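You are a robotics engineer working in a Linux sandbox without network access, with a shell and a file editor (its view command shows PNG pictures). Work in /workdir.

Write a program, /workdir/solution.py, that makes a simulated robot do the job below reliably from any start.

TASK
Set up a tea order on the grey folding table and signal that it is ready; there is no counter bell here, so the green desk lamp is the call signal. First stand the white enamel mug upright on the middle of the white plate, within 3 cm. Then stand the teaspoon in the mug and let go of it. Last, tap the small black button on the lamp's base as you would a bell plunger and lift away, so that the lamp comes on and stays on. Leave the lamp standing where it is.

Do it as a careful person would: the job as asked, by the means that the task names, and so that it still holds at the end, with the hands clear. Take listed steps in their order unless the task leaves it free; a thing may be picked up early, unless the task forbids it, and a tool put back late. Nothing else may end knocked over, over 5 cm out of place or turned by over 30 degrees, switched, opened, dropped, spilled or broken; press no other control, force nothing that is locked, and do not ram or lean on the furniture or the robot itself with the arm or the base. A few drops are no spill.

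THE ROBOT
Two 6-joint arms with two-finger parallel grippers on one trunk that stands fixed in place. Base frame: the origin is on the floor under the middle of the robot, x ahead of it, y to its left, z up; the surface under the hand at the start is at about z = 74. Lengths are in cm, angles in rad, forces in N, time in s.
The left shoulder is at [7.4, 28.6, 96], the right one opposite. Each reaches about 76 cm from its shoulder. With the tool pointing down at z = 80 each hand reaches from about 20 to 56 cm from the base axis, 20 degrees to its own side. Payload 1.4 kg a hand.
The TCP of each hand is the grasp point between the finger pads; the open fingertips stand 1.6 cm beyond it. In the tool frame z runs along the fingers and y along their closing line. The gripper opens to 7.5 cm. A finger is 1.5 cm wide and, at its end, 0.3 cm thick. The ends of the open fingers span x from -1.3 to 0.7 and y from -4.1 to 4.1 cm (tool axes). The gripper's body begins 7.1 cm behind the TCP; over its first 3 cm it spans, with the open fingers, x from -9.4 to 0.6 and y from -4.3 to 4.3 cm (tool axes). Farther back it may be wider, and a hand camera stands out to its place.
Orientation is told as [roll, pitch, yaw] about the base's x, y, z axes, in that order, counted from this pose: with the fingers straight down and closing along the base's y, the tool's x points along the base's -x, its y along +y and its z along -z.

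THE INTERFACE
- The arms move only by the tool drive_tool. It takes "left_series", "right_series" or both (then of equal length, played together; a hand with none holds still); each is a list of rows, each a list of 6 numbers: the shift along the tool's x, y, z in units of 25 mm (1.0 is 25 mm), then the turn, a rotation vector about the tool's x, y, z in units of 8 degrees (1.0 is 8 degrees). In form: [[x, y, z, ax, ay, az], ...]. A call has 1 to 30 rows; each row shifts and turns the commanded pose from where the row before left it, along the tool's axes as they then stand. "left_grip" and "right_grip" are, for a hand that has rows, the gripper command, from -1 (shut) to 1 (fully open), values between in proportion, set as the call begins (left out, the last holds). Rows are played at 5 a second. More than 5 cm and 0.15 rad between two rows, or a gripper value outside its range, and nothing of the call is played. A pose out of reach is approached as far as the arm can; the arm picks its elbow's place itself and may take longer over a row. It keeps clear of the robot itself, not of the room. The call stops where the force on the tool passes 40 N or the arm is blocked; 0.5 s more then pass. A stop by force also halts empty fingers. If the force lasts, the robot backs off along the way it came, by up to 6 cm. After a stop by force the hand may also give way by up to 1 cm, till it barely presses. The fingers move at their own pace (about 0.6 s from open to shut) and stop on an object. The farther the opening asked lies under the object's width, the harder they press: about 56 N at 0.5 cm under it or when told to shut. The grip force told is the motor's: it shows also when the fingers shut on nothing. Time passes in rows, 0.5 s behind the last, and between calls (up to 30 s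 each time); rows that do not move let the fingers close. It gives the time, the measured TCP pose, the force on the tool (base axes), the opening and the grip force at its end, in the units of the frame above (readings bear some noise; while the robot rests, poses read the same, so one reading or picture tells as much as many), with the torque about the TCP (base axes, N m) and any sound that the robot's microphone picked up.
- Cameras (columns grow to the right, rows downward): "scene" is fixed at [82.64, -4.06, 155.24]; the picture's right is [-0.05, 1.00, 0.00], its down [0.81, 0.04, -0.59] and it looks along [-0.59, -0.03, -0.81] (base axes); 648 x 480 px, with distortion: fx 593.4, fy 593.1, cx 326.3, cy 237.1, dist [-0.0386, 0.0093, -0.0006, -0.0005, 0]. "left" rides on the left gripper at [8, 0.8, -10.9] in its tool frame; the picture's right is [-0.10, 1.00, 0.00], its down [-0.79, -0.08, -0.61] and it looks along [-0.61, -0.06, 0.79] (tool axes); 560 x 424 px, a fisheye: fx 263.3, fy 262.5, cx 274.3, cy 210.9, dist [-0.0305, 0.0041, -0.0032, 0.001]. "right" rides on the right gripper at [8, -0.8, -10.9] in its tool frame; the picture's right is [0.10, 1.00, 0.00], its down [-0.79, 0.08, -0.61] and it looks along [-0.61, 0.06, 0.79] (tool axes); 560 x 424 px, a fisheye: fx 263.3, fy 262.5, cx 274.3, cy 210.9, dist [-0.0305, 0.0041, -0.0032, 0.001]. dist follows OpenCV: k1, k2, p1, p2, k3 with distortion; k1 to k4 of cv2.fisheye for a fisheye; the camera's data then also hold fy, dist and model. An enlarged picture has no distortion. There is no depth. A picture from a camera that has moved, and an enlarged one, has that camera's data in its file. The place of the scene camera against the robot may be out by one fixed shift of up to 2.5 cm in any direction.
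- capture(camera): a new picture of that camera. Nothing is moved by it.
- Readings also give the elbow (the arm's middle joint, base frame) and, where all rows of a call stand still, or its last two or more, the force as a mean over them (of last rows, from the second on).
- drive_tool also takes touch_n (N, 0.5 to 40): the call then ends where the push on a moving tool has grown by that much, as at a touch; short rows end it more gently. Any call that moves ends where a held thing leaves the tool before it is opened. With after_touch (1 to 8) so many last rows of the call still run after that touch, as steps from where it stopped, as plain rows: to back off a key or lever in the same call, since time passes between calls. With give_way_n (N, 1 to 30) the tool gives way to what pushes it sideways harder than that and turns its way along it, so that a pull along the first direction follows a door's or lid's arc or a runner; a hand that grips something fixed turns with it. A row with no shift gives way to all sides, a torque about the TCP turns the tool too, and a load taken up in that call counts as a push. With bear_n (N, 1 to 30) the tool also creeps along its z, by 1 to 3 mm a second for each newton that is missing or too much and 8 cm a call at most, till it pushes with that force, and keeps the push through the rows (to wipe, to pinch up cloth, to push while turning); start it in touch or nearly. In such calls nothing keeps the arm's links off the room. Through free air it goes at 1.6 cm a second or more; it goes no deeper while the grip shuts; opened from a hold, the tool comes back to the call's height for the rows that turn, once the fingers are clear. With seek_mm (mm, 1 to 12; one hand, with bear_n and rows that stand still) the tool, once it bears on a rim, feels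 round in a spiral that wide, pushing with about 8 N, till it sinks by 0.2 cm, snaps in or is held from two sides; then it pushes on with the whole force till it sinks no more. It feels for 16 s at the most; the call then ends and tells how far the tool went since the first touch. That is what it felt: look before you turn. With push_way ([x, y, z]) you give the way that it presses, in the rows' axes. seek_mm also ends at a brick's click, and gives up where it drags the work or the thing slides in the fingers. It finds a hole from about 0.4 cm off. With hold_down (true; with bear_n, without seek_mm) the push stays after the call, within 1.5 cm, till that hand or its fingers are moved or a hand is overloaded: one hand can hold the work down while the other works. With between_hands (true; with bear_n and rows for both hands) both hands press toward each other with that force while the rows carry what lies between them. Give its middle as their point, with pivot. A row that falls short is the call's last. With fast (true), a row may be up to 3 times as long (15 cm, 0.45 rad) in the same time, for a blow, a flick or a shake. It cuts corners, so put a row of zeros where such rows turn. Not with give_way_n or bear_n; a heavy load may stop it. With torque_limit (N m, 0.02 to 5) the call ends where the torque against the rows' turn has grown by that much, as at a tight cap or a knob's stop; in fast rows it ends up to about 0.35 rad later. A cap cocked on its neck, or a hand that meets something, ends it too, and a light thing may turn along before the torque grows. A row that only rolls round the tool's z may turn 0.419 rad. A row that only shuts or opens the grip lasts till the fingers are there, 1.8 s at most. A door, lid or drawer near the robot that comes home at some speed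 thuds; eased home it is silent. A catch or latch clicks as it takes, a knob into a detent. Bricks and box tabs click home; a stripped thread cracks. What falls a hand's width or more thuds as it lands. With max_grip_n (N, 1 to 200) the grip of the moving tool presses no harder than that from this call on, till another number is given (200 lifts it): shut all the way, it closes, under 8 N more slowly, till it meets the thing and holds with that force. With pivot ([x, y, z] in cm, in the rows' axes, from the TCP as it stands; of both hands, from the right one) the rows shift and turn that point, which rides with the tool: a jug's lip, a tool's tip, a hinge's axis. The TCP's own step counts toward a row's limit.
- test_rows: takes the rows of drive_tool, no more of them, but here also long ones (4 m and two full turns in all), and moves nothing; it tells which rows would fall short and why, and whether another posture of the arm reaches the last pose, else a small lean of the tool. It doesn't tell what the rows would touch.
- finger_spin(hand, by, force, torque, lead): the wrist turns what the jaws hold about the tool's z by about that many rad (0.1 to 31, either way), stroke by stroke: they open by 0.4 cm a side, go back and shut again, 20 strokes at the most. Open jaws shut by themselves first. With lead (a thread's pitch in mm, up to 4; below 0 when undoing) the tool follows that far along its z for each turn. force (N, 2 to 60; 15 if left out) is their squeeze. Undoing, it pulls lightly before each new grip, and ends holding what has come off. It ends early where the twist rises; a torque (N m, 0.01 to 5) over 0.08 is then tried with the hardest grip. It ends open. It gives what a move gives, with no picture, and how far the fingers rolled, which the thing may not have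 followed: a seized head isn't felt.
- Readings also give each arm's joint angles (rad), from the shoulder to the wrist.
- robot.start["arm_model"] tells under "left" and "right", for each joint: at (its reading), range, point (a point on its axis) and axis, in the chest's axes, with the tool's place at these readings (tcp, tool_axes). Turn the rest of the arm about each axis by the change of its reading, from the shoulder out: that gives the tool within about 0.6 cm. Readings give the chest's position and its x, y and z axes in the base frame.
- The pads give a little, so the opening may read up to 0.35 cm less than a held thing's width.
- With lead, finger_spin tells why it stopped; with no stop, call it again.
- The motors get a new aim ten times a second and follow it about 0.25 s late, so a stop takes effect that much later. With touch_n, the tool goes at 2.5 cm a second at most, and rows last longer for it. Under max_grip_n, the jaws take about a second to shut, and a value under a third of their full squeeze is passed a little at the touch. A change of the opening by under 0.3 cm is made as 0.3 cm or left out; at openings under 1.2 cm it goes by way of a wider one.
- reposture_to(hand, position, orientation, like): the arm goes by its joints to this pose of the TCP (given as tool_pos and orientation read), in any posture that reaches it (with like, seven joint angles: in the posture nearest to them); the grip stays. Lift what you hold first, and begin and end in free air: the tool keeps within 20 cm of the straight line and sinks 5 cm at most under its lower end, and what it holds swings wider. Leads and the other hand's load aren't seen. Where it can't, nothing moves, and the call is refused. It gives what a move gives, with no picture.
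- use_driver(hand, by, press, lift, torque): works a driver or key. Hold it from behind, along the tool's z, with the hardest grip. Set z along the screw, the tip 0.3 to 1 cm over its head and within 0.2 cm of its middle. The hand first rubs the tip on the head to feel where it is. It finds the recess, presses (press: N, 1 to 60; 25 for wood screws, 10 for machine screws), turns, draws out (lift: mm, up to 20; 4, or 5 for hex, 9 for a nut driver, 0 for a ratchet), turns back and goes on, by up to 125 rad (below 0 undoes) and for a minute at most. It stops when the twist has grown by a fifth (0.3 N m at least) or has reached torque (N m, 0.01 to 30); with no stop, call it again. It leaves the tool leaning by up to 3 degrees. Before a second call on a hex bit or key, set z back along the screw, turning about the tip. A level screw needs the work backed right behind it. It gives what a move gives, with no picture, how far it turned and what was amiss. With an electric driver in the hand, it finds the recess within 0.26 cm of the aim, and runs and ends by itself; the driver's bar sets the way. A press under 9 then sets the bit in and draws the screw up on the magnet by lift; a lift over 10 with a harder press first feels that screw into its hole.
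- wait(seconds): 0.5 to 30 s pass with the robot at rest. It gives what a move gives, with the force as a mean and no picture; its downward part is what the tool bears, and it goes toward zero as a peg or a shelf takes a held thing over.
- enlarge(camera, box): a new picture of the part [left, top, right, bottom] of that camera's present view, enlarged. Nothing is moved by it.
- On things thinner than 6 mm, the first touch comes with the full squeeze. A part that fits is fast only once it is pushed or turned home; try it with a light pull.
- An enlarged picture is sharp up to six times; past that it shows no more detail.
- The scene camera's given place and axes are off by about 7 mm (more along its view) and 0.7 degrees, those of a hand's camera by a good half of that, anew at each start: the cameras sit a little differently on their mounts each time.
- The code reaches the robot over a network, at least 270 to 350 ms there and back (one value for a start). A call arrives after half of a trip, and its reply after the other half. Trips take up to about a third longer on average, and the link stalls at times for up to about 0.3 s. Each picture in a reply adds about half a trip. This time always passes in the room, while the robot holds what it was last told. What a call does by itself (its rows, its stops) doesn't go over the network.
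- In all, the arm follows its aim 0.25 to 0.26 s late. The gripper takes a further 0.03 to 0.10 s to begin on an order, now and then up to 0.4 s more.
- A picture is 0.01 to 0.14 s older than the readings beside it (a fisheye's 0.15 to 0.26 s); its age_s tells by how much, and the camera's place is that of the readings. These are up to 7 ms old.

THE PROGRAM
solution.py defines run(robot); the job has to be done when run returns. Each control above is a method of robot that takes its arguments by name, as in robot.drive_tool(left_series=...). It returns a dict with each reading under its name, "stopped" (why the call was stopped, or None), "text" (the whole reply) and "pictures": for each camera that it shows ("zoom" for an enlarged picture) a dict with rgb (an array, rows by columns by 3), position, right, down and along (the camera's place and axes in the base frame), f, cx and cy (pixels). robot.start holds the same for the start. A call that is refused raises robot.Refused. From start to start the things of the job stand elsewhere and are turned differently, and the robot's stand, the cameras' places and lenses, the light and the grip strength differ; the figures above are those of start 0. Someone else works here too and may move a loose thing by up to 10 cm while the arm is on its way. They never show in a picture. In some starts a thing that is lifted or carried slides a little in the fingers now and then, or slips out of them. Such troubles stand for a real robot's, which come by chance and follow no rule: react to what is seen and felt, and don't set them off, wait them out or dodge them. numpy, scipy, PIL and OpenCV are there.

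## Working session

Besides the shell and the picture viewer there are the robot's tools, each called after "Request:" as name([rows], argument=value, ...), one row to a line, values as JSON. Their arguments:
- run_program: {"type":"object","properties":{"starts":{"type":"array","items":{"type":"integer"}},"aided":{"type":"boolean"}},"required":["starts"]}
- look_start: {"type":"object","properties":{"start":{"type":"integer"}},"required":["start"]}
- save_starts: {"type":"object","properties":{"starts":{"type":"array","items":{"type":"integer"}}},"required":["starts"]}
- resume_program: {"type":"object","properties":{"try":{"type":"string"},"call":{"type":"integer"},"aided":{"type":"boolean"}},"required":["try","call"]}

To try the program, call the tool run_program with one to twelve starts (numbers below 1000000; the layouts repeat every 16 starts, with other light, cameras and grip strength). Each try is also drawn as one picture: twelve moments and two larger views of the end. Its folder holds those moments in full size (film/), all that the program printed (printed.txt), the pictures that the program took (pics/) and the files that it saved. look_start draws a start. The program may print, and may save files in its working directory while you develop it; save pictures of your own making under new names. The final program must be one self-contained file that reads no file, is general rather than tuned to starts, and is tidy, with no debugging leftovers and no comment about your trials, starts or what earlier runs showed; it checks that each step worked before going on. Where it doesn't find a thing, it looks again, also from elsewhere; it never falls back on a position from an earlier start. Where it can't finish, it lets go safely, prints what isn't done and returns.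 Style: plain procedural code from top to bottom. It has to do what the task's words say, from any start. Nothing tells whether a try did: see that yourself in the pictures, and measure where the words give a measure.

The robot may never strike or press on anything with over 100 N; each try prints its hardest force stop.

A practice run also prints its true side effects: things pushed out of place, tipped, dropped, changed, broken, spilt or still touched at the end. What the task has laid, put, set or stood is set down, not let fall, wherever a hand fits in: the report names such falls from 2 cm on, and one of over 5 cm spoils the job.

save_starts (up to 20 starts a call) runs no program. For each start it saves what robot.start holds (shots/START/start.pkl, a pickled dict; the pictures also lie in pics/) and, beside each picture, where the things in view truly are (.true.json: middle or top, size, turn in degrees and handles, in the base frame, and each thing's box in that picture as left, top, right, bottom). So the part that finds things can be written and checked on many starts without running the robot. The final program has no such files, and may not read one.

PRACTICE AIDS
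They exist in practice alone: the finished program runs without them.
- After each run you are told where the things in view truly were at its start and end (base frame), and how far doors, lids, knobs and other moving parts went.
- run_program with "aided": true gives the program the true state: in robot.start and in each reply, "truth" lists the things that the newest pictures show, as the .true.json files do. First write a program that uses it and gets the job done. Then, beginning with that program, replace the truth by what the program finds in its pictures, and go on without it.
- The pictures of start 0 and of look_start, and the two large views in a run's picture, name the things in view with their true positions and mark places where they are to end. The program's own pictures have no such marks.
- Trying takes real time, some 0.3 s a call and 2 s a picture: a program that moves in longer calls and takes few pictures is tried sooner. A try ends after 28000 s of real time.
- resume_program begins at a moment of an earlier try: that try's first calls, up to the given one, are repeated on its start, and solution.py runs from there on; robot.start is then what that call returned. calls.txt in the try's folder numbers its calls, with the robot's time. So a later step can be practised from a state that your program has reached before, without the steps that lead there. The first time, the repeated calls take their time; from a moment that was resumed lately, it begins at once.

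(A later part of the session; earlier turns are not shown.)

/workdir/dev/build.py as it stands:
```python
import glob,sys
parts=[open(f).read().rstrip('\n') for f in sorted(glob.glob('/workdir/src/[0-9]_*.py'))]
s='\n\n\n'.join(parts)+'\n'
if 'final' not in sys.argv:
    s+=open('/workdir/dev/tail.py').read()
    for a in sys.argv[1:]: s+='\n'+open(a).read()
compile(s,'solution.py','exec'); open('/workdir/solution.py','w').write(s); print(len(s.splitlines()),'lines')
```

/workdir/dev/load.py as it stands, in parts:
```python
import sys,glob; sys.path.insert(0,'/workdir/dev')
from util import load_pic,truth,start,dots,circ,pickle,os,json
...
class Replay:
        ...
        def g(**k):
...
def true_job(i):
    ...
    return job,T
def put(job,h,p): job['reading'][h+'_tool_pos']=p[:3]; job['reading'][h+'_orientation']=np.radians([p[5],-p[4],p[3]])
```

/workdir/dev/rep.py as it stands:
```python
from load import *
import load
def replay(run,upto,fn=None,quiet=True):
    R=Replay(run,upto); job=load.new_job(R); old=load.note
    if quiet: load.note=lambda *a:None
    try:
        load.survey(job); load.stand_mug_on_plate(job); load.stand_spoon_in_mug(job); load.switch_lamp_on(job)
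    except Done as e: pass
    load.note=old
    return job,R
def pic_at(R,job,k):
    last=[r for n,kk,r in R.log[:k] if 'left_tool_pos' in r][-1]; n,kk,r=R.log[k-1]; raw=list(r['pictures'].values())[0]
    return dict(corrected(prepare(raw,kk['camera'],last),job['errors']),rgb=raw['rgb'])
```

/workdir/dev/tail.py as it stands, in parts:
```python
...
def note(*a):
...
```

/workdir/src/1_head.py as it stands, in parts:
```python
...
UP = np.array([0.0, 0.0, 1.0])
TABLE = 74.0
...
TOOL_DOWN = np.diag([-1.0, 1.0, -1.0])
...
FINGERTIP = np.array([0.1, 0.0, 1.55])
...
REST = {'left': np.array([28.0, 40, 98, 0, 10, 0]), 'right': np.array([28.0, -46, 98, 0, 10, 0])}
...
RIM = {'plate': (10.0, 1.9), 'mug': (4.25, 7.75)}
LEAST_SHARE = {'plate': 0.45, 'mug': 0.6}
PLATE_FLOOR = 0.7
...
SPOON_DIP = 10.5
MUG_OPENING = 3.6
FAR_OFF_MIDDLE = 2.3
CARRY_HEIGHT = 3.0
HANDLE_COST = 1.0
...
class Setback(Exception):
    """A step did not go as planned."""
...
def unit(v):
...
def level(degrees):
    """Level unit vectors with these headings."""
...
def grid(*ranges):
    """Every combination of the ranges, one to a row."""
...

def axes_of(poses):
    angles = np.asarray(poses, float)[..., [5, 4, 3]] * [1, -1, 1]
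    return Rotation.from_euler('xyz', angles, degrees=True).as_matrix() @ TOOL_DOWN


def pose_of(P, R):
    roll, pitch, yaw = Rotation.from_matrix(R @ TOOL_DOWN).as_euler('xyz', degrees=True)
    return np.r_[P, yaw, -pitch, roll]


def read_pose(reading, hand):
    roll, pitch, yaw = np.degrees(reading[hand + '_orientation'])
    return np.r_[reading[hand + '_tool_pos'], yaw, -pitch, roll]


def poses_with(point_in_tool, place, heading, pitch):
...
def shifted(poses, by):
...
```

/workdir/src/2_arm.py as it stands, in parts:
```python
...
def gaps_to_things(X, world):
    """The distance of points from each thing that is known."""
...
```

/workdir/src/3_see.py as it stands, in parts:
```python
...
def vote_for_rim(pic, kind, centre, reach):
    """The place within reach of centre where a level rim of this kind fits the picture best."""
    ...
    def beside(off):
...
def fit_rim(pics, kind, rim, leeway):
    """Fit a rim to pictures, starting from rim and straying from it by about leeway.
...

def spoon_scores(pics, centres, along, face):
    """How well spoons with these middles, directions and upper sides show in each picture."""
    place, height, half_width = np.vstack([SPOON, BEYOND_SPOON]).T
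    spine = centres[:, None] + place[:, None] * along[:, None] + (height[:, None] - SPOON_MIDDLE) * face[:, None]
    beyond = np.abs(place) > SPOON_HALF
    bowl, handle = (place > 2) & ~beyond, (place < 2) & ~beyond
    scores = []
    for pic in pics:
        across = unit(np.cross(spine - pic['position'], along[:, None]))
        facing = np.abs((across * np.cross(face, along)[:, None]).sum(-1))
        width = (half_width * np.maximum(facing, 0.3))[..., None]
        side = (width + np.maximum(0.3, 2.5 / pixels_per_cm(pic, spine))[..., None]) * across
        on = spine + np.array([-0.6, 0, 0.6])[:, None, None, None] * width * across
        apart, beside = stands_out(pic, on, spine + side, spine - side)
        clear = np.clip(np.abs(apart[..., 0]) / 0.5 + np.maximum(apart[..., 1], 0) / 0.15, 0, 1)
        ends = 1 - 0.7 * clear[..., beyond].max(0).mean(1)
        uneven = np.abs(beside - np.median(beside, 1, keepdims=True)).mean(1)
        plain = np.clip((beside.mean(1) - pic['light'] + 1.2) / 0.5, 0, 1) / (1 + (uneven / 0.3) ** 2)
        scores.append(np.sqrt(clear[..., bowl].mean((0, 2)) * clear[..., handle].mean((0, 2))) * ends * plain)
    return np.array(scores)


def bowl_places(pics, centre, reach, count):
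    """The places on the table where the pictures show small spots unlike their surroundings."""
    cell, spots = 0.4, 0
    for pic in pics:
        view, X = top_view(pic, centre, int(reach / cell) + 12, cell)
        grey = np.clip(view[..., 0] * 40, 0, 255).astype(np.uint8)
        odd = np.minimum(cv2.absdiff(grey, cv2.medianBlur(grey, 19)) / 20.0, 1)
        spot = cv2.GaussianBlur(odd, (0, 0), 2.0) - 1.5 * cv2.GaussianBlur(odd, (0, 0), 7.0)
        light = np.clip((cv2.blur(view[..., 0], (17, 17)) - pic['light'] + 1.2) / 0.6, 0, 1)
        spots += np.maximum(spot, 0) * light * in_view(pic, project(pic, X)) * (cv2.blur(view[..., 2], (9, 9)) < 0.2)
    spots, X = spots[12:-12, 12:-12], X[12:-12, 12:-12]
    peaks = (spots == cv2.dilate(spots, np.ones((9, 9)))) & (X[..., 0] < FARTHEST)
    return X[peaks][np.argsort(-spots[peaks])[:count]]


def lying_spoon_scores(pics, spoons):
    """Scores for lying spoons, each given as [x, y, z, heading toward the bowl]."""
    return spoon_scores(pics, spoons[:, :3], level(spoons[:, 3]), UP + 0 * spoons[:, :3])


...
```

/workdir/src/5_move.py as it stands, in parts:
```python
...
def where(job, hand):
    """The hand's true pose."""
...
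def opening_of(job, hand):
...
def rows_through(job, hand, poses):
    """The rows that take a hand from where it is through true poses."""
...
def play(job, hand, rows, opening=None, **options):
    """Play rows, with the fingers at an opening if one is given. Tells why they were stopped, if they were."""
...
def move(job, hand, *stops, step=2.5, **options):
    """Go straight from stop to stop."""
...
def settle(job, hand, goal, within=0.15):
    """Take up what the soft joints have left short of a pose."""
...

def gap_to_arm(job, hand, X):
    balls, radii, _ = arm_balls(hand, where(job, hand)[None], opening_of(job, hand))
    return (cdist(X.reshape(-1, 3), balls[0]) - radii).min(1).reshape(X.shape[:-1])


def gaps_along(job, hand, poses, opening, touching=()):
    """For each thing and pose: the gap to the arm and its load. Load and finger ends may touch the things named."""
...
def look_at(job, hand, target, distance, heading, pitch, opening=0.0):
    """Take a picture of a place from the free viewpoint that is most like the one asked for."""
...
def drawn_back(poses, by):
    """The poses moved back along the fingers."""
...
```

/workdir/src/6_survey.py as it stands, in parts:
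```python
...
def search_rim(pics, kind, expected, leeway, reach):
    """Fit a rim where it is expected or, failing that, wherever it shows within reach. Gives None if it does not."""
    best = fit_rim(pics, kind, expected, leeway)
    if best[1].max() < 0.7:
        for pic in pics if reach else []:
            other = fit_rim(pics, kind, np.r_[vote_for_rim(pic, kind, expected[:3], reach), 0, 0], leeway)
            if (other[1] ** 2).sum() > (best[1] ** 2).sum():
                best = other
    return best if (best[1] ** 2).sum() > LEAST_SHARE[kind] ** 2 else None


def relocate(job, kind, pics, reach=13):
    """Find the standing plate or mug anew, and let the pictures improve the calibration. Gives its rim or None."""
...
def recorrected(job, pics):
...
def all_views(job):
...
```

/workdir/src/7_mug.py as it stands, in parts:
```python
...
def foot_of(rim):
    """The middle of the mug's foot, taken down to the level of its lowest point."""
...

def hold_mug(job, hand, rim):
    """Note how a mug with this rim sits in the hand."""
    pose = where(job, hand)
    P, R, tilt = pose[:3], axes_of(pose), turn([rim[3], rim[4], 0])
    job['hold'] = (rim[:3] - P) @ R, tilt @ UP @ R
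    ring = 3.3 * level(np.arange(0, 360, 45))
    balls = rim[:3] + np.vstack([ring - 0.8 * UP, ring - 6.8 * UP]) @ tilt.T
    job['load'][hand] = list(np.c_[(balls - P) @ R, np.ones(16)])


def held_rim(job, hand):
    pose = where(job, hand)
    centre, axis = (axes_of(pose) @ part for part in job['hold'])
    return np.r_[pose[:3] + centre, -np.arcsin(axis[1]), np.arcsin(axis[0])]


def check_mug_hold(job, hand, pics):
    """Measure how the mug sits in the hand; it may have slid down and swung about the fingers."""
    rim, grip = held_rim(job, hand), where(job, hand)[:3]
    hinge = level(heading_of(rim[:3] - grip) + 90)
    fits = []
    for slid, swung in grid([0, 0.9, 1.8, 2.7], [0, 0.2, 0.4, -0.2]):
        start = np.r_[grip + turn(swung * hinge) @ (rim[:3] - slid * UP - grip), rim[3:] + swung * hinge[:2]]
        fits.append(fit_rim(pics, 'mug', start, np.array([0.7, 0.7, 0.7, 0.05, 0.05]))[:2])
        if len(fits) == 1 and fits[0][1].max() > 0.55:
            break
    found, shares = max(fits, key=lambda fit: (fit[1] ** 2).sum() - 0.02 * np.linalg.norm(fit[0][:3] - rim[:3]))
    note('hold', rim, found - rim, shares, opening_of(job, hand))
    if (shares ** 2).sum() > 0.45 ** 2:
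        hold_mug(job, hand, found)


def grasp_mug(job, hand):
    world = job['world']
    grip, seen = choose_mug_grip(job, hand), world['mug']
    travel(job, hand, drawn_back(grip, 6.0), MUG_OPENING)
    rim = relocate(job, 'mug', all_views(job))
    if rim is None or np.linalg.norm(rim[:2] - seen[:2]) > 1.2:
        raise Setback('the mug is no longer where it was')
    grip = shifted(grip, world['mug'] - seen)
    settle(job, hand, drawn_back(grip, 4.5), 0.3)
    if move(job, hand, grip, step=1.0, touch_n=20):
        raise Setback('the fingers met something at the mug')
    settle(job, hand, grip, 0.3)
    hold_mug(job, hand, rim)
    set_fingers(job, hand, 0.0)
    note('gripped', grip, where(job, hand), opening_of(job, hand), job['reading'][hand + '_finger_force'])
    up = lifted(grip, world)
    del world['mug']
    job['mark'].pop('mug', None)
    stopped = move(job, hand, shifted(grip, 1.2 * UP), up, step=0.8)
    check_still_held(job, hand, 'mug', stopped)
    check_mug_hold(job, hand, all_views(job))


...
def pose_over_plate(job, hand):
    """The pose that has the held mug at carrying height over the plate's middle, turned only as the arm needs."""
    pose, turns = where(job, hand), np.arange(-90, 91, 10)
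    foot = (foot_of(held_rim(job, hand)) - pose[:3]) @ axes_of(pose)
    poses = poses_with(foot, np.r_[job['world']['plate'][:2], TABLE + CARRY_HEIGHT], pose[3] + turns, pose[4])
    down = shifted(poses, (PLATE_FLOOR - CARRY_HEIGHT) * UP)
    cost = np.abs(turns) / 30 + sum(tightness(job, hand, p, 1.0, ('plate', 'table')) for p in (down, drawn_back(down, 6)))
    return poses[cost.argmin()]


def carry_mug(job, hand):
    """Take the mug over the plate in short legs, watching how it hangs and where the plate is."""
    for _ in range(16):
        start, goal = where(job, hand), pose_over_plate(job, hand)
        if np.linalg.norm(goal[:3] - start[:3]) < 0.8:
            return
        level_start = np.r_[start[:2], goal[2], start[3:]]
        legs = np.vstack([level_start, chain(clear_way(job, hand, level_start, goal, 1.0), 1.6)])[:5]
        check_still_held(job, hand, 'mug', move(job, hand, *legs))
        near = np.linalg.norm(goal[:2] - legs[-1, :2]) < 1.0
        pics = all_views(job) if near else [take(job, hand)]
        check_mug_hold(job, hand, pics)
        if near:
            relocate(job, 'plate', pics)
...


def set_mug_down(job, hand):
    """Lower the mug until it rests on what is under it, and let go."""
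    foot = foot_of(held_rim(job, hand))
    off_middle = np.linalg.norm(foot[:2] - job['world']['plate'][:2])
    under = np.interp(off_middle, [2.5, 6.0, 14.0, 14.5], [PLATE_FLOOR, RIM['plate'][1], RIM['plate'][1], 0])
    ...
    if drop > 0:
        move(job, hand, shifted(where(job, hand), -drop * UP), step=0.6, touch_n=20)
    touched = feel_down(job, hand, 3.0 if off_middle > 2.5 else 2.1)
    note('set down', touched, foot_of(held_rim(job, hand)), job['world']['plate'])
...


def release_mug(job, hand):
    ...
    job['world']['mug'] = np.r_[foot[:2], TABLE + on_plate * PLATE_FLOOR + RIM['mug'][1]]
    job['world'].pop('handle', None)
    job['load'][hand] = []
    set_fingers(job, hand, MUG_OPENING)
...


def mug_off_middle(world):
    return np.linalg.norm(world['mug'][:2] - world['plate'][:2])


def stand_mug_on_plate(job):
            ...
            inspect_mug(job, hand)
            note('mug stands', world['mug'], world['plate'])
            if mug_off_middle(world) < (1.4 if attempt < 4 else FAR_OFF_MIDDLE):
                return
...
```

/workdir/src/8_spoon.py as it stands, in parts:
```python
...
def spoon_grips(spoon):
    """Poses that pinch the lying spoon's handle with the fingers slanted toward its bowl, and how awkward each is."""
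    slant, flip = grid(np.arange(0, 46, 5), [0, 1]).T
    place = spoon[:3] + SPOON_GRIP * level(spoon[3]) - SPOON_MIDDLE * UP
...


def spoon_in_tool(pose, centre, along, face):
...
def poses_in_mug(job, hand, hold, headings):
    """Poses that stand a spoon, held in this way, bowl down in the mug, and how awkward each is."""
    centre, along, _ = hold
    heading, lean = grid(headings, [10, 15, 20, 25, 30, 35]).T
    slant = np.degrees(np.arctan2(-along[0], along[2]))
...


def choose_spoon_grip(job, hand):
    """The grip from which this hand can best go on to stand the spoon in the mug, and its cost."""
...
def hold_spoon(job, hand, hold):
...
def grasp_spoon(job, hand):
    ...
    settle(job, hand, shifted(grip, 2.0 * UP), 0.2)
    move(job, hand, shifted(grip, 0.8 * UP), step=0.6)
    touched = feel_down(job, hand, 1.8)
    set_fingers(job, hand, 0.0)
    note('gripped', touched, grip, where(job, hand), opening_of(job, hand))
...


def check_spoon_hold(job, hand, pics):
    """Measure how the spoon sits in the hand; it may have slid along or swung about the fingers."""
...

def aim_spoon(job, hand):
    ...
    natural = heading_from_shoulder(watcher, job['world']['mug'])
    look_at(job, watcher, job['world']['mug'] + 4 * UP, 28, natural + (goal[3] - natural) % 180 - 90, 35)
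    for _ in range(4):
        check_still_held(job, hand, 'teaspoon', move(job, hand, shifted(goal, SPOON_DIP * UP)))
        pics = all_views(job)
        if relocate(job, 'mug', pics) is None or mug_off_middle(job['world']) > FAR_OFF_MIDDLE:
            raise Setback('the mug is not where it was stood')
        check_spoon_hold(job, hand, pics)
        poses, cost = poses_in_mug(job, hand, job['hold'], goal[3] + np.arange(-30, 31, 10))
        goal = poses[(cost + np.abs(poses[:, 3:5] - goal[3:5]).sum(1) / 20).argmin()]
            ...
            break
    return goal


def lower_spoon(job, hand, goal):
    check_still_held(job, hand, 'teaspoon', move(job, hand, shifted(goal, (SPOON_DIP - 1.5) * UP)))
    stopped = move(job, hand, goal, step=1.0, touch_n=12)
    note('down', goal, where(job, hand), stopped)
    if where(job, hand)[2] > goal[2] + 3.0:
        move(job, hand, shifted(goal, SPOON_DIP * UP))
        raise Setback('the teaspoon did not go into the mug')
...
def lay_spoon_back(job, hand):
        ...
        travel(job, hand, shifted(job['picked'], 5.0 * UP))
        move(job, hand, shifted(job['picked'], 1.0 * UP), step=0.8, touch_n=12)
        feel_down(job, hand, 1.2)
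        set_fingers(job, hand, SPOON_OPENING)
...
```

```bash
cd /workdir && cat > dev/ed.py <<'E'
def sub(f,a,b):
    f='/workdir/src/'+f; s=open(f).read(); assert a in s,(f,a); open(f,'w').write(s.replace(a,b))
def redef(f,name,new):
    """replace a whole top-level function"""
    f='/workdir/src/'+f; s=open(f).read(); i=s.index('def '+name+'('); j=s.find('\n\n\ndef ',i); k=s.find('\n\n\n# ---',i)
    j=min([x for x in (j,k) if x>0],default=len(s.rstrip('\n')))
    open(f,'w').write(s[:i]+new.strip('\n')+s[j:] if new.strip() else s[:i]+s[j:].lstrip('\n'))
E
cat > dev/t11.py <<'E'
from rep import *
import load
src=open('/workdir/src/3_see.py').read(); i=src.index('def spoon_scores'); j=src.index('def bowl_places')
exec(src[i:j].replace(' * ends * plain',' * ends'),load.__dict__)
for run,k,hand in (('015_start0',80,'left'),('015_start0',125,'left'),('015_start3',138,'right')):
    job,R=replay(run,k); pics=[pic_at(R,job,k+i) for i in (1,2,3)]; h0=job['hold']
    for sel in ([0],[1],[2],[0,1,2]):
        job['hold']=h0; print(run,k,sel,end=' '); load.check_spoon_hold(job,hand,[pics[i] for i in sel])
E
python3 dev/t11.py 2>&1 | grep -v Trying
```

```text
015_start0 80 [0] spoon hold [-0.53, 0.22, 0.0, 0.0, 0.0] [0.66] 0.7
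015_start0 80 [1] spoon hold [0.93, -0.04, -0.06, -0.6, 0.3] [0.54] 0.7
015_start0 80 [2] spoon hold [0.13, -0.07, -0.06, -0.3, -0.3] [0.32] 0.7
015_start0 80 [0, 1, 2] spoon hold [-0.53, 0.23, 0.0, 0.0, 0.0] [0.66, 0.12, 0.04] 0.7
015_start0 125 [0] spoon hold [1.33, -0.12, 0.0, 0.3, -0.3] [0.66] 0.7
015_start0 125 [1] spoon hold [0.4, -0.06, -0.06, -0.6, 0.0] [0.64] 0.7
015_start0 125 [2] spoon hold [0.4, 0.04, 0.1, -0.6, -0.3] [0.44] 0.7
015_start0 125 [0, 1, 2] spoon hold [1.47, -0.1, 0.0, 0.0, -0.3] [0.58, 0.5, 0.09] 0.7
015_start3 138 [0] spoon hold [0.8, 0.31, -0.1, 0.0, -0.3] [0.57] 0.66
015_start3 138 [1] spoon hold [-1.47, 0.71, -0.06, 0.3, 0.3] [0.81] 0.66
015_start3 138 [2] spoon hold [2.13, -0.05, -0.06, 0.0, 0.0] [0.67] 0.66
015_start3 138 [0, 1, 2] spoon hold [-0.27, 0.01, -0.04, -0.6, 0.0] [0.46, 0.64, 0.42] 0.66
```

```bash
cd /workdir && cat > /tmp/e1.py <<'E'
import sys; sys.path.insert(0,'/workdir/dev')
from ed import *
sub('3_see.py','''def spoon_scores(pics, centres, along, face):
    """How well spoons with these middles, directions and upper sides show in each picture."""
''','''def spoon_scores(pics, centres, along, face):
    """How well spoons with these middles, directions and upper sides show, and how like the table it is beside them."""
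''')
sub('3_see.py',"    scores = []\n    for pic in pics:\n        across = unit(np.cross(spine","    scores, plain = [], []\n    for pic in pics:\n        across = unit(np.cross(spine")
sub('3_see.py',"""        plain = np.clip((beside.mean(1) - pic['light'] + 1.2) / 0.5, 0, 1) / (1 + (uneven / 0.3) ** 2)
""","""        plain.append(np.clip((beside.mean(1) - pic['light'] + 1.2) / 0.5, 0, 1) / (1 + (uneven / 0.3) ** 2))
""")
sub('3_see.py',""" * ends * plain)
    return np.array(scores)""",""" * ends)
    return np.array(scores), np.array(plain)""")
sub('3_see.py',"    return spoon_scores(pics, spoons[:, :3], level(spoons[:, 3]), UP + 0 * spoons[:, :3])","    return np.multiply(*spoon_scores(pics, spoons[:, :3], level(spoons[:, 3]), UP + 0 * spoons[:, :3]))")
redef('8_spoon.py','check_spoon_hold','''
def check_spoon_hold(job, hand, pic):
    """Measure in a side view how the spoon sits in the hand; it may have slid along or swung about the fingers."""
    pose = where(job, hand)
    P, R = pose[:3], axes_of(pose)
    centre, along, face = job['hold']
    tries = grid(np.arange(-2, 3.1, 0.5), np.arange(-1.5, 1.51, 0.03), np.arange(-1, 1.1, 0.25))
    swing = Rotation.from_rotvec(tries[:, 1:2] * [0, 1, 0])
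    holds = np.array([FINGERTIP + swing.apply(centre - FINGERTIP + tries[:, :1] * along + tries[:, 2:] * face),
                      swing.apply(along), swing.apply(face)])
    scores, plain = spoon_scores([pic], P + holds[0] @ R.T, holds[1] @ R.T, holds[2] @ R.T)
    scores = scores[0] * (0.7 + 0.3 * plain[0])
    best = (scores - np.abs(tries) @ [0.02, 0.12, 0.03]).argmax()
    note('spoon hold', tries[best], scores[best], plain[0, best], np.percentile(scores, [90, 99]), opening_of(job, hand))
    if scores[best] > 0.35:
        hold_spoon(job, hand, tuple(holds[:, best]))
''')
sub('8_spoon.py',"""    look_at(job, watcher, job['world']['mug'] + 4 * UP, 28, natural + (goal[3] - natural) % 180 - 90, 35)
""","""    look_at(job, watcher, job['world']['mug'] + 8.5 * UP, 28, natural + (goal[3] - natural) % 180 - 90, 25)
""")
sub('8_spoon.py',"check_spoon_hold(job, hand, pics)","check_spoon_hold(job, hand, next(pic for pic in pics if pic['camera'] == watcher))")
sub('8_spoon.py',"""    stopped = move(job, hand, goal, step=1.0, touch_n=12)
    note('down', goal, where(job, hand), stopped)
    if where(job, hand)[2] > goal[2] + 3.0:
""","""    short = ease_to(job, hand, goal, 12)
    note('down', goal, where(job, hand), short)
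    if short > 3.0:
""")
sub('8_spoon.py',"        move(job, hand, shifted(job['picked'], 1.0 * UP), step=0.8, touch_n=12)\n","        ease_to(job, hand, shifted(job['picked'], 0.8 * UP), 12)\n")
sub('5_move.py',"def gap_to_arm(",'''def ease_to(job, hand, goal, force):
    """Go gently to a pose. Gives how far short of it something keeps the hand.

    Friction in the joints can feel like a touch, so a touch counts only if the hand gets no farther.
    """
    short = np.linalg.norm(where(job, hand)[:3] - goal[:3])
    for _ in range(6):
        move(job, hand, goal, step=1.0, touch_n=force)
        before, short = short, np.linalg.norm(where(job, hand)[:3] - goal[:3])
        if short < 0.3 or short > before - 0.15:
            break
    return short


def gap_to_arm(''')
sub('7_mug.py',"""    if move(job, hand, grip, step=1.0, touch_n=20):
        raise Setback('the fingers met something at the mug')
    settle(job, hand, grip, 0.3)
""","""    if ease_to(job, hand, grip, 15) > 1.2:
        raise Setback('the fingers met something at the mug')
""")
sub('7_mug.py',"        move(job, hand, shifted(where(job, hand), -drop * UP), step=0.6, touch_n=20)\n","        ease_to(job, hand, shifted(where(job, hand), -drop * UP), 15)\n")
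sub('6_survey.py',"""    best = fit_rim(pics, kind, expected, leeway)
    if best[1].max() < 0.7:
        for pic in pics if reach else []:
            other = fit_rim(pics, kind, np.r_[vote_for_rim(pic, kind, expected[:3], reach), 0, 0], leeway)
            if (other[1] ** 2).sum() > (best[1] ** 2).sum():
                best = other
    return best if (best[1] ** 2).sum() > LEAST_SHARE[kind] ** 2 else None
""","""    fits = [fit_rim(pics, kind, expected, leeway)]
    if fits[0][1].max() < 0.7:
        fits += [fit_rim(pics, kind, np.r_[vote_for_rim(pic, kind, expected[:3], reach), 0, 0], leeway) for pic in pics]
    best = max(fits, key=lambda fit: np.linalg.norm(fit[1]))
    as_expected = np.linalg.norm(best[0][:3] - expected[:3]) < 1.2
    note(kind, 'rim', best[0] - expected, best[1]) if best[1].max() < 0.7 or not as_expected else 0
    return best if np.linalg.norm(best[1]) > (0.42 if as_expected else LEAST_SHARE[kind]) else None
""")
# centring with the handle
sub('1_head.py',"FAR_OFF_MIDDLE = 2.3\n","MIDDLE_TOWARD_HANDLE = 0.6\nNEAR_MIDDLE, FAR_OFF_MIDDLE = 1.5, 2.1\n")
sub('7_mug.py',"""    foot = (foot_of(held_rim(job, hand)) - pose[:3]) @ axes_of(pose)
""","""    handle = level(pose[3] + job['handle in hand'])
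    foot = (foot_of(held_rim(job, hand)) + MIDDLE_TOWARD_HANDLE * handle - pose[:3]) @ axes_of(pose)
""")
sub('7_mug.py',"""    hold_mug(job, hand, rim)
    set_fingers""","""    hold_mug(job, hand, rim)
    job['handle in hand'] = world['handle'] - grip[3]
    set_fingers""")
sub('7_mug.py',"""    job['world'].pop('handle', None)
""","""    job['world']['handle'] = where(job, hand)[3] + job['handle in hand']
""")
sub('7_mug.py',"""    return np.linalg.norm(world['mug'][:2] - world['plate'][:2])""","""    return np.linalg.norm((world['mug'] + MIDDLE_TOWARD_HANDLE * level(world['handle']) - world['plate'])[:2])""")
sub('7_mug.py',"(1.4 if attempt < 4","(NEAR_MIDDLE if attempt < 2")
sub('7_mug.py',"note('mug stands', world['mug'], world['plate'])","note('mug stands', world['mug'], world['plate'], mug_off_middle(world))")
E
python3 /tmp/e1.py && cat > dev/t11.py <<'E'
from rep import *
import load
for run,k,hand in (('015_start0',80,'left'),('015_start3',138,'right')):
    job,R=replay(run,k)
    print(R.n)
E
sed -i "s/_TRACE = .*/_TRACE = {}/" dev/tail.py; python3 dev/build.py
cat > dev/sum.py <<'E'
import sys,glob,pickle,re,numpy as np
for d in sorted(sum([glob.glob('/workdir/runs/'+a+'*') for a in sys.argv[1].split(',')],[])):
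    print('==',d.split('/')[-1])
    pat=sys.argv[2] if len(sys.argv)>2 else '.'
    for l in open(d+'/notes.txt').read().replace(']\nheard','] heard').split('\n'):
        if re.search(pat,l) and not re.match(r'\[\d+\] (left|right|scene|world) ',l): print(l[:170])
E
```

```text
1445 lines
```

Request:
run_program(starts=[6,14,8], aided=true)

```text
start 6: the program ran to its end; ended at 220 s after 132 calls; force stops 0; side effects: none; picture: runs/016_start6/film.png
truly, at the start (base frame, cm): enamel mug middle [61.3, -6.4, 78.0], turned -90.0 degrees; side plate middle [35.9, -16.4, 75.0], turned 106.0 degrees; teaspoon middle [30.2, 21.9, 74.7], turned -119.0 degrees; lamp button middle [54.2, 12.3, 76.6], slid to -0.0 (shut 0.0, open 0.3); lamp gooseneck middle [60.7, 8.2, 96.7], turned to -0.0 degrees (shut -70.0, open 70.0); lamp neck middle [59.5, 13.7, 91.3], turned to 0.2 degrees (shut -35.0, open 30.0); lamp shade middle [62.7, 1.4, 97.9], turned to 0.0 degrees (shut -50.0, open 40.0); desk lamp middle [59.2, 10.3, 80.8], turned -90.0 degrees
truly, at the end (base frame, cm): enamel mug middle [36.6, -17.3, 78.6], turned -99.0 degrees; side plate middle [35.9, -16.4, 75.0], turned 106.0 degrees; teaspoon middle [39.4, -16.0, 80.9], turned 170.0 degrees; lamp button middle [54.2, 12.3, 76.6], slid to -0.0 (shut 0.0, open 0.3); lamp neck middle [59.5, 13.7, 91.3], turned to 0.3 degrees (shut -35.0, open 30.0); packet of labels middle [60.8, 23.6, 74.6], turned -90.0 degrees
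truly, parts that move: lamp button slides from 0 (shut) to 3 (open) mm: -0 at the start, -0 to -0 on the way, -0 at the end; lamp gooseneck turns from -70 (shut) to 70 (open) degrees: -0 at the start, -0 to -0 on the way, -0 at the end; lamp neck turns from -35 (shut) to 30 (open) degrees: 0.2 at the start, 0.2 to 0.3 on the way, 0.3 at the end; lamp shade turns from -50 (shut) to 40 (open) degrees: 0 at the start, 0 to 0.1 on the way, 0.1 at the end
Trying the mug again: the mug is no longer where it was
Done: mug on the plate
Done: teaspoon in the mug
Done: lamp on

start 14: the program ran to its end; ended at 203 s after 123 calls; force stops 0; side effects: none; picture: runs/016_start14/film.png
truly, at the start (base frame, cm): enamel mug middle [60.6, -7.6, 78.0], turned -90.0 degrees; side plate middle [34.9, -7.9, 75.0], turned 24.0 degrees; teaspoon middle [45.8, 13.8, 74.7], turned 98.0 degrees; lamp button middle [54.2, 12.3, 76.6], slid to -0.0 (shut 0.0, open 0.3); lamp neck middle [59.5, 13.7, 91.3], turned to 0.2 degrees (shut -35.0, open 30.0); lamp gooseneck middle [60.7, 8.2, 96.7], turned to -0.0 degrees (shut -70.0, open 70.0); lamp shade middle [62.7, 1.4, 97.9], turned to 0.0 degrees (shut -50.0, open 40.0); desk lamp middle [59.2, 10.3, 80.8], turned -90.0 degrees; packet of labels middle [60.8, 23.6, 74.6], turned -90.0 degrees
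truly, at the end (base frame, cm): enamel mug middle [35.7, -8.9, 78.6], turned -99.0 degrees; side plate middle [34.9, -7.9, 75.0], turned 24.0 degrees; teaspoon middle [37.4, -9.3, 80.7], turned 128.0 degrees; lamp button middle [54.2, 12.3, 76.6], slid to -0.0 (shut 0.0, open 0.3); lamp neck middle [59.4, 13.7, 91.3], turned to 0.3 degrees (shut -35.0, open 30.0); packet of labels middle [60.8, 23.6, 74.6], turned -90.0 degrees; lamp gooseneck middle [60.7, 8.2, 96.7], turned to -0.0 degrees (shut -70.0, open 70.0)
truly, parts that move: lamp button slides from 0 (shut) to 3 (open) mm: -0 at the start, -0 to -0 on the way, -0 at the end; lamp neck turns from -35 (shut) to 30 (open) degrees: 0.2 at the start, 0.2 to 0.3 on the way, 0.3 at the end; lamp gooseneck turns from -70 (shut) to 70 (open) degrees: -0 at the start, -0 to -0 on the way, -0 at the end; lamp shade turns from -50 (shut) to 40 (open) degrees: 0 at the start, 0 to 0.1 on the way, 0.1 at the end
Done: mug on the plate
Done: teaspoon in the mug
Done: lamp on

start 8: the program ran to its end; ended at 239 s after 148 calls; force stops 0; side effects: none; picture: runs/016_start8/film.png
truly, at the start (base frame, cm): enamel mug middle [55.9, -15.7, 78.0], turned -90.0 degrees; side plate middle [36.6, -3.0, 75.0], turned 97.0 degrees; teaspoon middle [31.3, 25.5, 74.7], turned 30.0 degrees; lamp button middle [54.2, 17.3, 76.6], slid to -0.0 (shut 0.0, open 0.3); lamp neck middle [59.5, 18.7, 91.3], turned to 0.2 degrees (shut -35.0, open 30.0); lamp gooseneck middle [60.7, 13.2, 96.7], turned to -0.0 degrees (shut -70.0, open 70.0); lamp shade middle [62.7, 6.4, 97.9], turned to 0.0 degrees (shut -50.0, open 40.0); desk lamp middle [59.2, 15.3, 80.8], turned -90.0 degrees; packet of labels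 middle [60.8, 28.6, 74.6], turned -90.0 degrees
truly, at the end (base frame, cm): enamel mug middle [37.1, -4.6, 78.6], turned -78.0 degrees; side plate middle [36.6, -3.0, 75.0], turned 97.0 degrees; teaspoon middle [35.3, -4.8, 80.6], turned 61.0 degrees; lamp button middle [54.2, 17.3, 76.6], slid to -0.0 (shut 0.0, open 0.3); lamp neck middle [59.5, 18.7, 91.3], turned to 0.3 degrees (shut -35.0, open 30.0); packet of labels middle [60.8, 28.6, 74.6], turned -90.0 degrees; lamp gooseneck middle [60.7, 13.2, 96.7], turned to -0.0 degrees (shut -70.0, open 70.0)
truly, parts that move: lamp button slides from 0 (shut) to 3 (open) mm: -0 at the start, -0 to -0 on the way, -0 at the end; lamp neck turns from -35 (shut) to 30 (open) degrees: 0.2 at the start, 0.2 to 0.3 on the way, 0.3 at the end; lamp gooseneck turns from -70 (shut) to 70 (open) degrees: -0 at the start, -0 to -0 on the way, -0 at the end; lamp shade turns from -50 (shut) to 40 (open) degrees: 0 at the start, 0 to 0.1 on the way, 0.1 at the end; locking tongue turns from 0 (shut) to 60 (open) degrees: -6 at the start, -6 to -6 on the way, -6 at the end
Done: mug on the plate
Trying the teaspoon again: the teaspoon is no longer where it was
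Done: teaspoon in the mug
Done: lamp on
```

```bash
cd /workdir && python3 dev/sum.py 016 | grep -v -e '\] hold' -e empty -e collar | cut -c1-150
```

```text
== 016_start14
[25] mug rim [0.05, -0.05, -0.06, 0.02, -0.02] [0.53, 0.68, 0.64]
[25] mug stands [60.78, -5.05, 81.75] [34.95, -7.38, 75.9] 25.88
[31] mug rim [-0.04, -0.03, 0.06, 0.03, 0.01] [0.31, 0.51, 0.68]
[37] gripped [60.77, -11.77, 79.95, 80.0, 50.0, 0.0] [61.12, -11.88, 79.95, 80.47, 49.44, -0.96] 1.25 52.1
[66] set down True [35.94, -6.79, 74.53] [35.01, -7.38, 75.9]
[73] mug stands [36.12, -6.85, 82.43] [34.95, -7.42, 75.9] 1.08
[77] spoon [45.56, 15.09, 74.7, 100.09] [0.64, 0.44]
[79] near spoon [45.39, 16.0, 74.7, 101.84] [-0.17, 0.91, 0.0, 1.75] [0.43]
[87] gripped True [46.19, 12.08, 75.33, 101.84, 35.0, 0.0] [46.17, 12.23, 75.92, 101.81, 35.26, -0.03] 0.61
[88] lifted 0.61
[95] spoon hold [-1.0, 0.0, 0.0] 0.39 0.56 [0.11, 0.26] 0.61
[95] above [37.17, -8.31, 95.67, 130.0, -34.74, 0.0] [37.45, -8.59, 96.42, 129.98, -34.78, -0.49] 0.17
[97] down [37.17, -8.31, 85.17, 130.0, -34.74, 0.0] [37.09, -8.24, 84.97, 130.03, -35.06, 0.09] 0.23
[104] spoon shows 0.7
[117] tapped [0.12, -0.01, 0.2] [-0.17, 0.12, 0.91, -0.1, -0.8, 0.04] ] heard: click
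[121] rise [0.46, 0.48, 0.44]
== 016_start6
[25] mug stands [60.88, -6.58, 81.75] [34.97, -17.31, 75.9] 27.79
[31] mug rim [-6.91, -2.4, -0.23, 0.03, 0.01] [0.39, 0.69, 0.21]
[35] mug rim [-0.45, 2.34, 0.04, 0.02, -0.0] [0.54, 0.67]
[37] mug rim [0.21, -0.1, -0.21, 0.06, -0.01] [0.24, 0.57, 0.43]
[37] plate rim [0.3, -0.14, 0.46, -0.01, -0.0] [0.47, 0.0, 0.32]
[37] mug stands [54.15, -8.92, 81.75] [34.97, -17.33, 75.9] 20.68
[43] mug rim [0.01, -0.01, 0.09, -0.01, 0.01] [0.18, 0.68, 0.4]
[49] gripped [51.07, -11.48, 79.95, -50.0, 10.0, 0.0] [51.07, -11.5, 79.81, -49.93, 10.3, -0.1] 0.73 59.5
[70] set down True [35.79, -16.53, 74.64] [34.97, -17.24, 75.9]
[77] mug stands [36.04, -16.67, 82.24] [34.95, -17.24, 75.9] 0.96
[81] spoon [30.56, 20.96, 74.7, -121.75] [0.31, 0.37]
[84] spoon [30.4, 20.79, 74.7, -120.91] [0.38, 0.39]
[86] near spoon [30.78, 21.43, 74.7, -119.16] [0.39, 0.64, 0.0, 1.75] [0.45]
[94] gripped True [32.73, 24.87, 75.36, 60.84, -25.0, 0.0] [32.79, 24.89, 75.74, 61.3, -25.12, 0.09] 0.7
[95] lifted 0.7
[102] spoon hold [1.0, 0.0, -0.5] 0.52 0.2 [0.12, 0.25] 0.7
[102] above [37.87, -17.05, 97.21, -10.0, 44.88, 0.0] [38.19, -17.11, 96.56, -10.26, 45.0, 0.18] 0.17
[105] down [37.87, -17.05, 86.71, -10.0, 44.88, 0.0] [37.79, -17.03, 86.48, -9.66, 45.09, -0.2] 0.24
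[112] spoon shows 0.58
[126] tapped [0.34, -0.13, 0.16] [0.29, -0.14, 1.34, 0.03, 0.17, 0.14] ] heard: click
[130] rise [0.43, 0.51, 0.49]
== 016_start8
[23] mug rim [-0.01, 0.06, 0.01, 0.01, 0.02] [0.58, 0.62]
[25] mug rim [0.03, -0.06, -0.02, 0.02, 0.01] [0.65, 0.62, 0.69]
[25] mug stands [56.97, -14.14, 81.75] [37.52, -2.96, 75.9] 22.71
[35] gripped [53.89, -11.51, 79.95, 50.0, 10.0, 0.0] [53.84, -11.45, 79.73, 50.04, 9.78, -0.22] 0.76 52.0
[49] plate rim [0.05, 0.16, -0.04, 0.04, -0.0] [0.35, 0.65, 0.21]
[56] set down True [37.33, -2.55, 74.73] [37.5, -2.89, 75.9]
[63] mug stands [37.6, -2.63, 82.49] [37.49, -2.89, 75.9] 0.42
[67] spoon [32.24, 25.51, 74.7, 30.25] [0.78, 0.52]
[69] near spoon [31.2, 24.32, 74.7, 26.75] [-1.04, -1.19, 0.0, -3.5] [0.07]
[74] spoon shows 0.17
[76] spoon shows 0.23
[78] spoon shows 0.18
[82] spoon [29.9, 19.92, 74.7, 20.5] [0.58, 0.67]
[85] spoon [29.74, 20.0, 74.7, 21.41] [0.53, 0.7]
[87] near spoon [29.83, 19.76, 74.7, 20.5] [0.09, -0.23, 0.0, -0.91] [0.52]
[97] gripped True [26.92, 18.68, 75.55, 20.5, 0.0, 0.0] [26.86, 18.87, 75.3, 20.16, -0.05, 0.16] 0.7
[98] lifted 0.7
[105] spoon hold [0.0, 0.03, 0.0] 0.46 0.69 [0.14, 0.26] 0.7
[105] above [37.34, -2.96, 96.26, 70.0, -78.33, 0.0] [37.37, -2.95, 96.66, 69.39, -80.18, -0.61] 1.82
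[109] spoon hold [0.0, 0.0, 0.0] 0.44 0.71 [0.15, 0.26] 0.7
[109] above [37.35, -2.98, 96.24, 70.0, -78.33, 0.0] [37.04, -2.84, 96.51, 73.03, -79.24, 3.59] 1.82
[113] spoon hold [0.0, 0.0, 0.0] 0.46 0.68 [0.15, 0.25] 0.7
[113] above [37.35, -2.99, 96.25, 70.0, -78.33, 0.0] [37.38, -3.02, 96.57, 67.71, -78.44, -2.29] 1.82
[117] spoon hold [0.5, 0.0, 0.0] 0.49 0.73 [0.15, 0.26] 0.7
[117] above [37.33, -3.08, 96.74, 70.0, -78.33, 0.0] [37.43, -3.07, 96.59, 66.56, -78.3, -3.51] 1.46
[120] down [37.33, -3.08, 86.24, 70.0, -78.33, 0.0] [37.48, -3.16, 87.02, 61.28, -79.59, -8.3] 0.8
[127] spoon shows 0.77
[142] tapped [0.58, -0.1, -0.02] [-0.34, 0.26, 0.92, 0.13, -1.0, -0.23] ] heard: click
[146] rise [0.67, 0.82, 0.67]
```

```bash
cd /workdir && cat > /tmp/e2.py <<'E'
import sys; sys.path.insert(0,'/workdir/dev')
from ed import *
redef('1_head.py','axes_of','''
def axes_of(poses):
    angles = np.asarray(poses, float)[..., [4, 5, 3]] * [-1, 1, 1]
    return Rotation.from_euler('yxz', angles, degrees=True).as_matrix() @ TOOL_DOWN
''')
redef('1_head.py','pose_of','''
def pose_of(P, R):
    pitch, roll, heading = Rotation.from_matrix(R @ TOOL_DOWN).as_euler('yxz', degrees=True)
    return np.r_[P, heading, -pitch, roll]
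''')
redef('1_head.py','read_pose','''
def read_pose(reading, hand):
    R = Rotation.from_euler('xyz', reading[hand + '_orientation']).as_matrix() @ TOOL_DOWN
    return pose_of(reading[hand + '_tool_pos'], R)
''')
redef('5_move.py','feel_down','''
def feel_down(job, hand, goal, beyond, force=15, step=0.3):
    """Sink to a pose, and at most some way beyond it, until the hand stalls on something. Tells whether it did."""
    if ease_to(job, hand, shifted(goal, 0.8 * UP), force) > 1.0:
        return True
    for i in range(int((0.8 + beyond) / step) + 1):
        height = where(job, hand)[2]
        if play(job, hand, rows_through(job, hand, np.r_[goal[:2], height - step, goal[3:]][None])):
            return True
        if i > 0 and height - where(job, hand)[2] < 0.35 * step:
            play(job, hand, rows_through(job, hand, shifted(where(job, hand), step * UP)[None]))
            return True
    return False
''')
redef('7_mug.py','set_mug_down','''
def set_mug_down(job, hand, above):
    """Lower the mug from a pose until it rests on what is under it, and let go."""
    foot = foot_of(held_rim(job, above))
    off_middle = np.linalg.norm(foot[:2] - job['world']['plate'][:2])
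    under = np.interp(off_middle, [2.5, 6.0, 14.0, 14.5], [PLATE_FLOOR, RIM['plate'][1], RIM['plate'][1], 0])
    touched = feel_down(job, hand, shifted(above, (TABLE + under - foot[2]) * UP), under + 1.0)
    note('set down', touched, foot_of(held_rim(job, where(job, hand))), job['world']['plate'])
    release_mug(job, hand)
''')
sub('7_mug.py',"""def held_rim(job, hand):
    pose = where(job, hand)
""","""def held_rim(job, pose):
""")
sub('7_mug.py',"rim, grip = held_rim(job, hand), where(job, hand)[:3]","rim, grip = held_rim(job, where(job, hand)), where(job, hand)[:3]")
sub('7_mug.py',"foot = (foot_of(held_rim(job, hand)) + MIDDLE","foot = (foot_of(held_rim(job, pose)) + MIDDLE")
sub('7_mug.py',"    foot = foot_of(held_rim(job, hand))\n","    foot = foot_of(held_rim(job, where(job, hand)))\n")
sub('7_mug.py',"""            carry_mug(job, hand)
            set_mug_down(job, hand)
""","""            set_mug_down(job, hand, carry_mug(job, hand))
""")
sub('7_mug.py',"""                set_mug_down(job, hand)
""","""                set_mug_down(job, hand, where(job, hand))
""")
sub('7_mug.py',"""< 0.8:
            return
""","""< 1.0:
            return goal
""")
sub('7_mug.py',"watching how it hangs and where the plate is.","watching how it hangs and where the plate is. Gives the last pose.")
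sub('7_mug.py',"""    rim = relocate(job, 'mug', all_views(job))
    if rim is None or""","""    pics = all_views(job)
    rim = relocate(job, 'mug', pics)
    own = fit_rim(recorrected(job, [p for p in pics if p['camera'] == hand]), 'mug', np.r_[world['mug'], 0, 0], np.array([1, 1, 1, 0.02, 0.02]))
    note('own', own[0] - np.r_[world['mug'], 0, 0], own[1])
    if rim is None or""")
sub('8_spoon.py',"""    move(job, hand, shifted(grip, 0.8 * UP), step=0.6)
    touched = feel_down(job, hand, 1.8)
""","""    touched = feel_down(job, hand, grip, 1.2)
""")
sub('8_spoon.py',"""        ease_to(job, hand, shifted(job['picked'], 0.8 * UP), 12)
        feel_down(job, hand, 1.2)
""","""        feel_down(job, hand, job['picked'], 0.4)
""")
sub('5_move.py',"goal, beyond, force=15, step=0.3","goal, beyond, step=0.3"); sub('5_move.py',"0.8 * UP), force) > 1.0","0.8 * UP), 15) > 1.0")
E
python3 /tmp/e2.py; sed -i "s/np.radians(\[p\[5\],-p\[4\],p\[3\]\])/Rotation.from_matrix(axes_of(p)@TOOL_DOWN).as_euler('xyz')/" dev/load.py
cat > dev/t12.py <<'E'
from load import *
from multiprocessing import Pool
def one(i):
    job,T=true_job(i); w=job['world']; w['mug']=w['plate']*[1,1,0]+[0,0,82.5]; s0=np.r_[T['teaspoon']['centre'][:2],74.7,T['teaspoon']['yaw']]; row=[]; tot=[]
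    rng=np.random.default_rng(i); edge=w['lamp'][0]-37.5; left=w['lamp'][1]+15
    for a in [None]+list(range(0,360,45)):
        w['spoon']=s=s0+(0 if a is None else np.r_[8.5*level(a),rng.uniform(-25,25)])
        ends=s[:3]+np.linspace(-7,7,5)[:,None]*level(s[3])
        if np.linalg.norm(ends[:,:2]-w['lamp'][:2],axis=1).min()<9.5 or np.linalg.norm(ends[:,:2]-w['plate'][:2],axis=1).min()<10.5 or s[0]<edge+2 or s[1]>left: row.append('     .    '); continue
        r=[choose_spoon_grip(job,h) for h in REST]; k=int(r[1][1]<r[0][1]); g,c=r[k]
        row.append('%s%3d%4d%s '%('LR'[k],g[4],min(c,999),'!' if c>30 else ' ')); tot.append(c)
    return '%2d '%i+''.join(row),tot
with Pool(4) as p: R=p.map(one,range(16))
for r,t in R: print(r)
tot=np.concatenate([t for r,t in R]); print((tot>30).mean(),(tot>15).mean())
E
OMP_NUM_THREADS=1 python3 dev/t12.py
```

```text
 0 L-25   0  L-25   0  L-25   0  L-25   0       .         .         .    R-10   1  L 25   1  
 1 L  5   2  L 25   0  L 25   0  L  5   2  L  0  30! L  0  30! L  0  30!      .    L 25   0  
 2 L-25   0  L  0   2       .         .         .    L-25   0  L-25   0  R 25   0  R-25   0  
 3 L-25   0  L-25   0  L-25   0  L-25   0  R 15   1  R  0  30! L  0   2  L-25   0  R 25  11  
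 4 L-25   0  L-25   0  L-20   0  L-25   0  L-25   0  L-25   0  L-25   0  L-25   0       .    
 5 R 25   0  L-25   0       .         .         .         .    L  5  44! R 20   0  L-25   0  
 6 L-25   0  L-25   0       .         .         .         .    L-25   0  L-25   0  L-25   0  
 7 L  0   1       .    L-15   0  L-25   0  L-20   0  L-25   0  L-25   0  L  0   1       .    
 8 L  5   2  L 25   0       .         .         .         .    L  0  31! L  0   2  L 25   0  
 9 L-25   0  L 25   0  L-25   0  L-25   0  L 25   0  L 25   0  L 25   0  L 25   0  L 25   0  
10 L-25   0       .    L-25   0  L-25   0  L-25   0  L-25   0  L-25   0  L-25   0  L 25   0  
11 R-25   0       .         .    L 25   0  L 25   0  L 10   1  L-20   0  R-25   0  L 25   0  
12 L-25   0  L 25   0  L -5   1       .    L-25   0  L-25   0  R 25   0  R 25   0  L 25   0  
13 L-15   0       .    L-15   1  L-15   0  L-15   0  L-15   0  L-15   0  L-15   0       .    
14 R 30   0       .         .    L-20   1  L-25   0  R 25   0  R 25   0  R 25   0       .    
15 L-20   0  L  0   1  L-20   0       .    L-25   0  L-25   0  L-25   0  L-20   0  L  0   1  
0.05357142857142857 0.05357142857142857
```

```bash
cd /workdir && python3 - <<'E'
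import sys; sys.path.insert(0,'/workdir/dev')
from ed import *
sub('8_spoon.py',"grid(np.arange(0, 46, 5), [0, 1])","grid(np.arange(-25, 51, 5), [0, 1])")
sub('8_spoon.py',"[10, 15, 20, 25, 30, 35]","np.arange(10, 41, 5)")
E
OMP_NUM_THREADS=1 python3 dev/t12.py | grep -e '!' -e '^0' -e '^ [1358]'
```

```text
 1 L  5   2  L 25   0  L 25   0  L  5   2  L-10  21  L-10  21  L-10  21       .    L 25   0  
 3 L-25   0  L-25   0  L-25   0  L-25   0  R 15   1  L 20   4  L  5   1  L-25   0  R 25  11  
 5 R 25   0  L-25   0       .         .         .         .    L 25  21  R 20   0  L-25   0  
 8 L  5   2  L 25   0       .         .         .         .    L-10  27  L  0   2  L 25   0  
0.0 0.044642857142857144
```

```bash
cd /workdir && python3 - <<'E'
import sys; sys.path.insert(0,'/workdir/dev')
from load import *
for i,s in ((1,[24,24.4,74.7,2]),(8,[25.3,19.5,74.7,20]),(5,[24.7,19.4,74.7,55])):
    job,T=true_job(i); w=job['world']; w['mug']=w['plate']*[1,1,0]+[0,0,82.5]; w['spoon']=s=np.array(s,float)
    grips,c0=spoon_grips(s); names=list(gaps_to_things(np.zeros((1,1,3)),w))+['arm','room']
    for g in grips[::2][:9]:
        G=gaps_along(job,'left',np.array([g,shifted(g,4*UP)]),3,('table',)).min(1)
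        P,C=poses_in_mug(job,'left',spoon_in_tool(g,s[:3],level(s[3]),UP),np.arange(-170,171,10)); p=P[C.argmin()]
        H=gaps_along(job,'left',np.array([p,shifted(p,SPOON_DIP*UP),drawn_back(p,5)]),2,('mug','plate','table','handle')).min(1)
        if abs(g[4])<=15: note(i,g[3:5],names[G.argmin()],G.min(),p[2:5],C.min(),names[H.argmin()],H.min())
E
```

```text
1 [2.0, -15.0] trunk 0.8 [84.67, 70.0, -80.0] 29.68 mug -1.03
1 [2.0, -10.0] trunk 0.32 [85.07, 70.0, -80.0] 19.17 mug -0.55
1 [2.0, -5.0] trunk -0.26 [85.39, 70.0, -80.0] 8.49 mug -0.02
1 [2.0, 0.0] trunk -0.95 [85.64, 70.0, -80.0] 1.95 mug 0.53
1 [2.0, 5.0] trunk -1.74 [85.46, 70.0, -65.0] 1.02 mug 0.33
1 [2.0, 10.0] trunk -2.2 [85.58, 70.0, -60.0] 0.68 mug 0.93
1 [2.0, 15.0] trunk -2.2 [85.7, 80.0, -55.0] 0.41 mug 1.57
8 [20.0, -15.0] trunk 0.9 [84.67, 60.0, -80.0] 30.39 mug -1.03
8 [20.0, -10.0] trunk 0.32 [84.8, 60.0, -75.0] 24.39 mug -0.81
8 [20.0, -5.0] trunk -0.26 [85.2, 60.0, -75.0] 14.02 mug -0.32
8 [20.0, 0.0] trunk -0.95 [85.53, 60.0, -75.0] 3.4 mug 0.21
8 [20.0, 5.0] trunk -1.74 [85.46, 70.0, -65.0] 1.02 mug 0.33
8 [20.0, 10.0] trunk -2.2 [85.58, 70.0, -60.0] 0.68 mug 0.93
8 [20.0, 15.0] trunk -2.2 [85.7, -160.0, -55.0] 0.41 mug 1.57
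5 [55.0, -15.0] trunk 2.13 [84.34, 60.0, -75.0] 168.87 room -5.86
5 [55.0, -10.0] trunk 1.27 [84.8, 60.0, -75.0] 202.76 room -6.74
5 [55.0, -5.0] trunk 0.36 [83.84, -170.0, -55.0] 146.39 room -2.69
5 [55.0, 0.0] trunk -0.61 [83.95, -170.0, -50.0] 78.25 room -1.43
5 [55.0, 5.0] trunk -1.63 [84.42, -170.0, -50.0] 58.98 room -1.03
5 [55.0, 10.0] trunk -2.2 [84.95, -170.0, -50.0] 39.38 room -0.58
5 [55.0, 15.0] trunk -2.2 [85.42, -170.0, -50.0] 17.97 room -0.08
```

```bash
cd /workdir && python3 dev/build.py
```

```text
1443 lines
```

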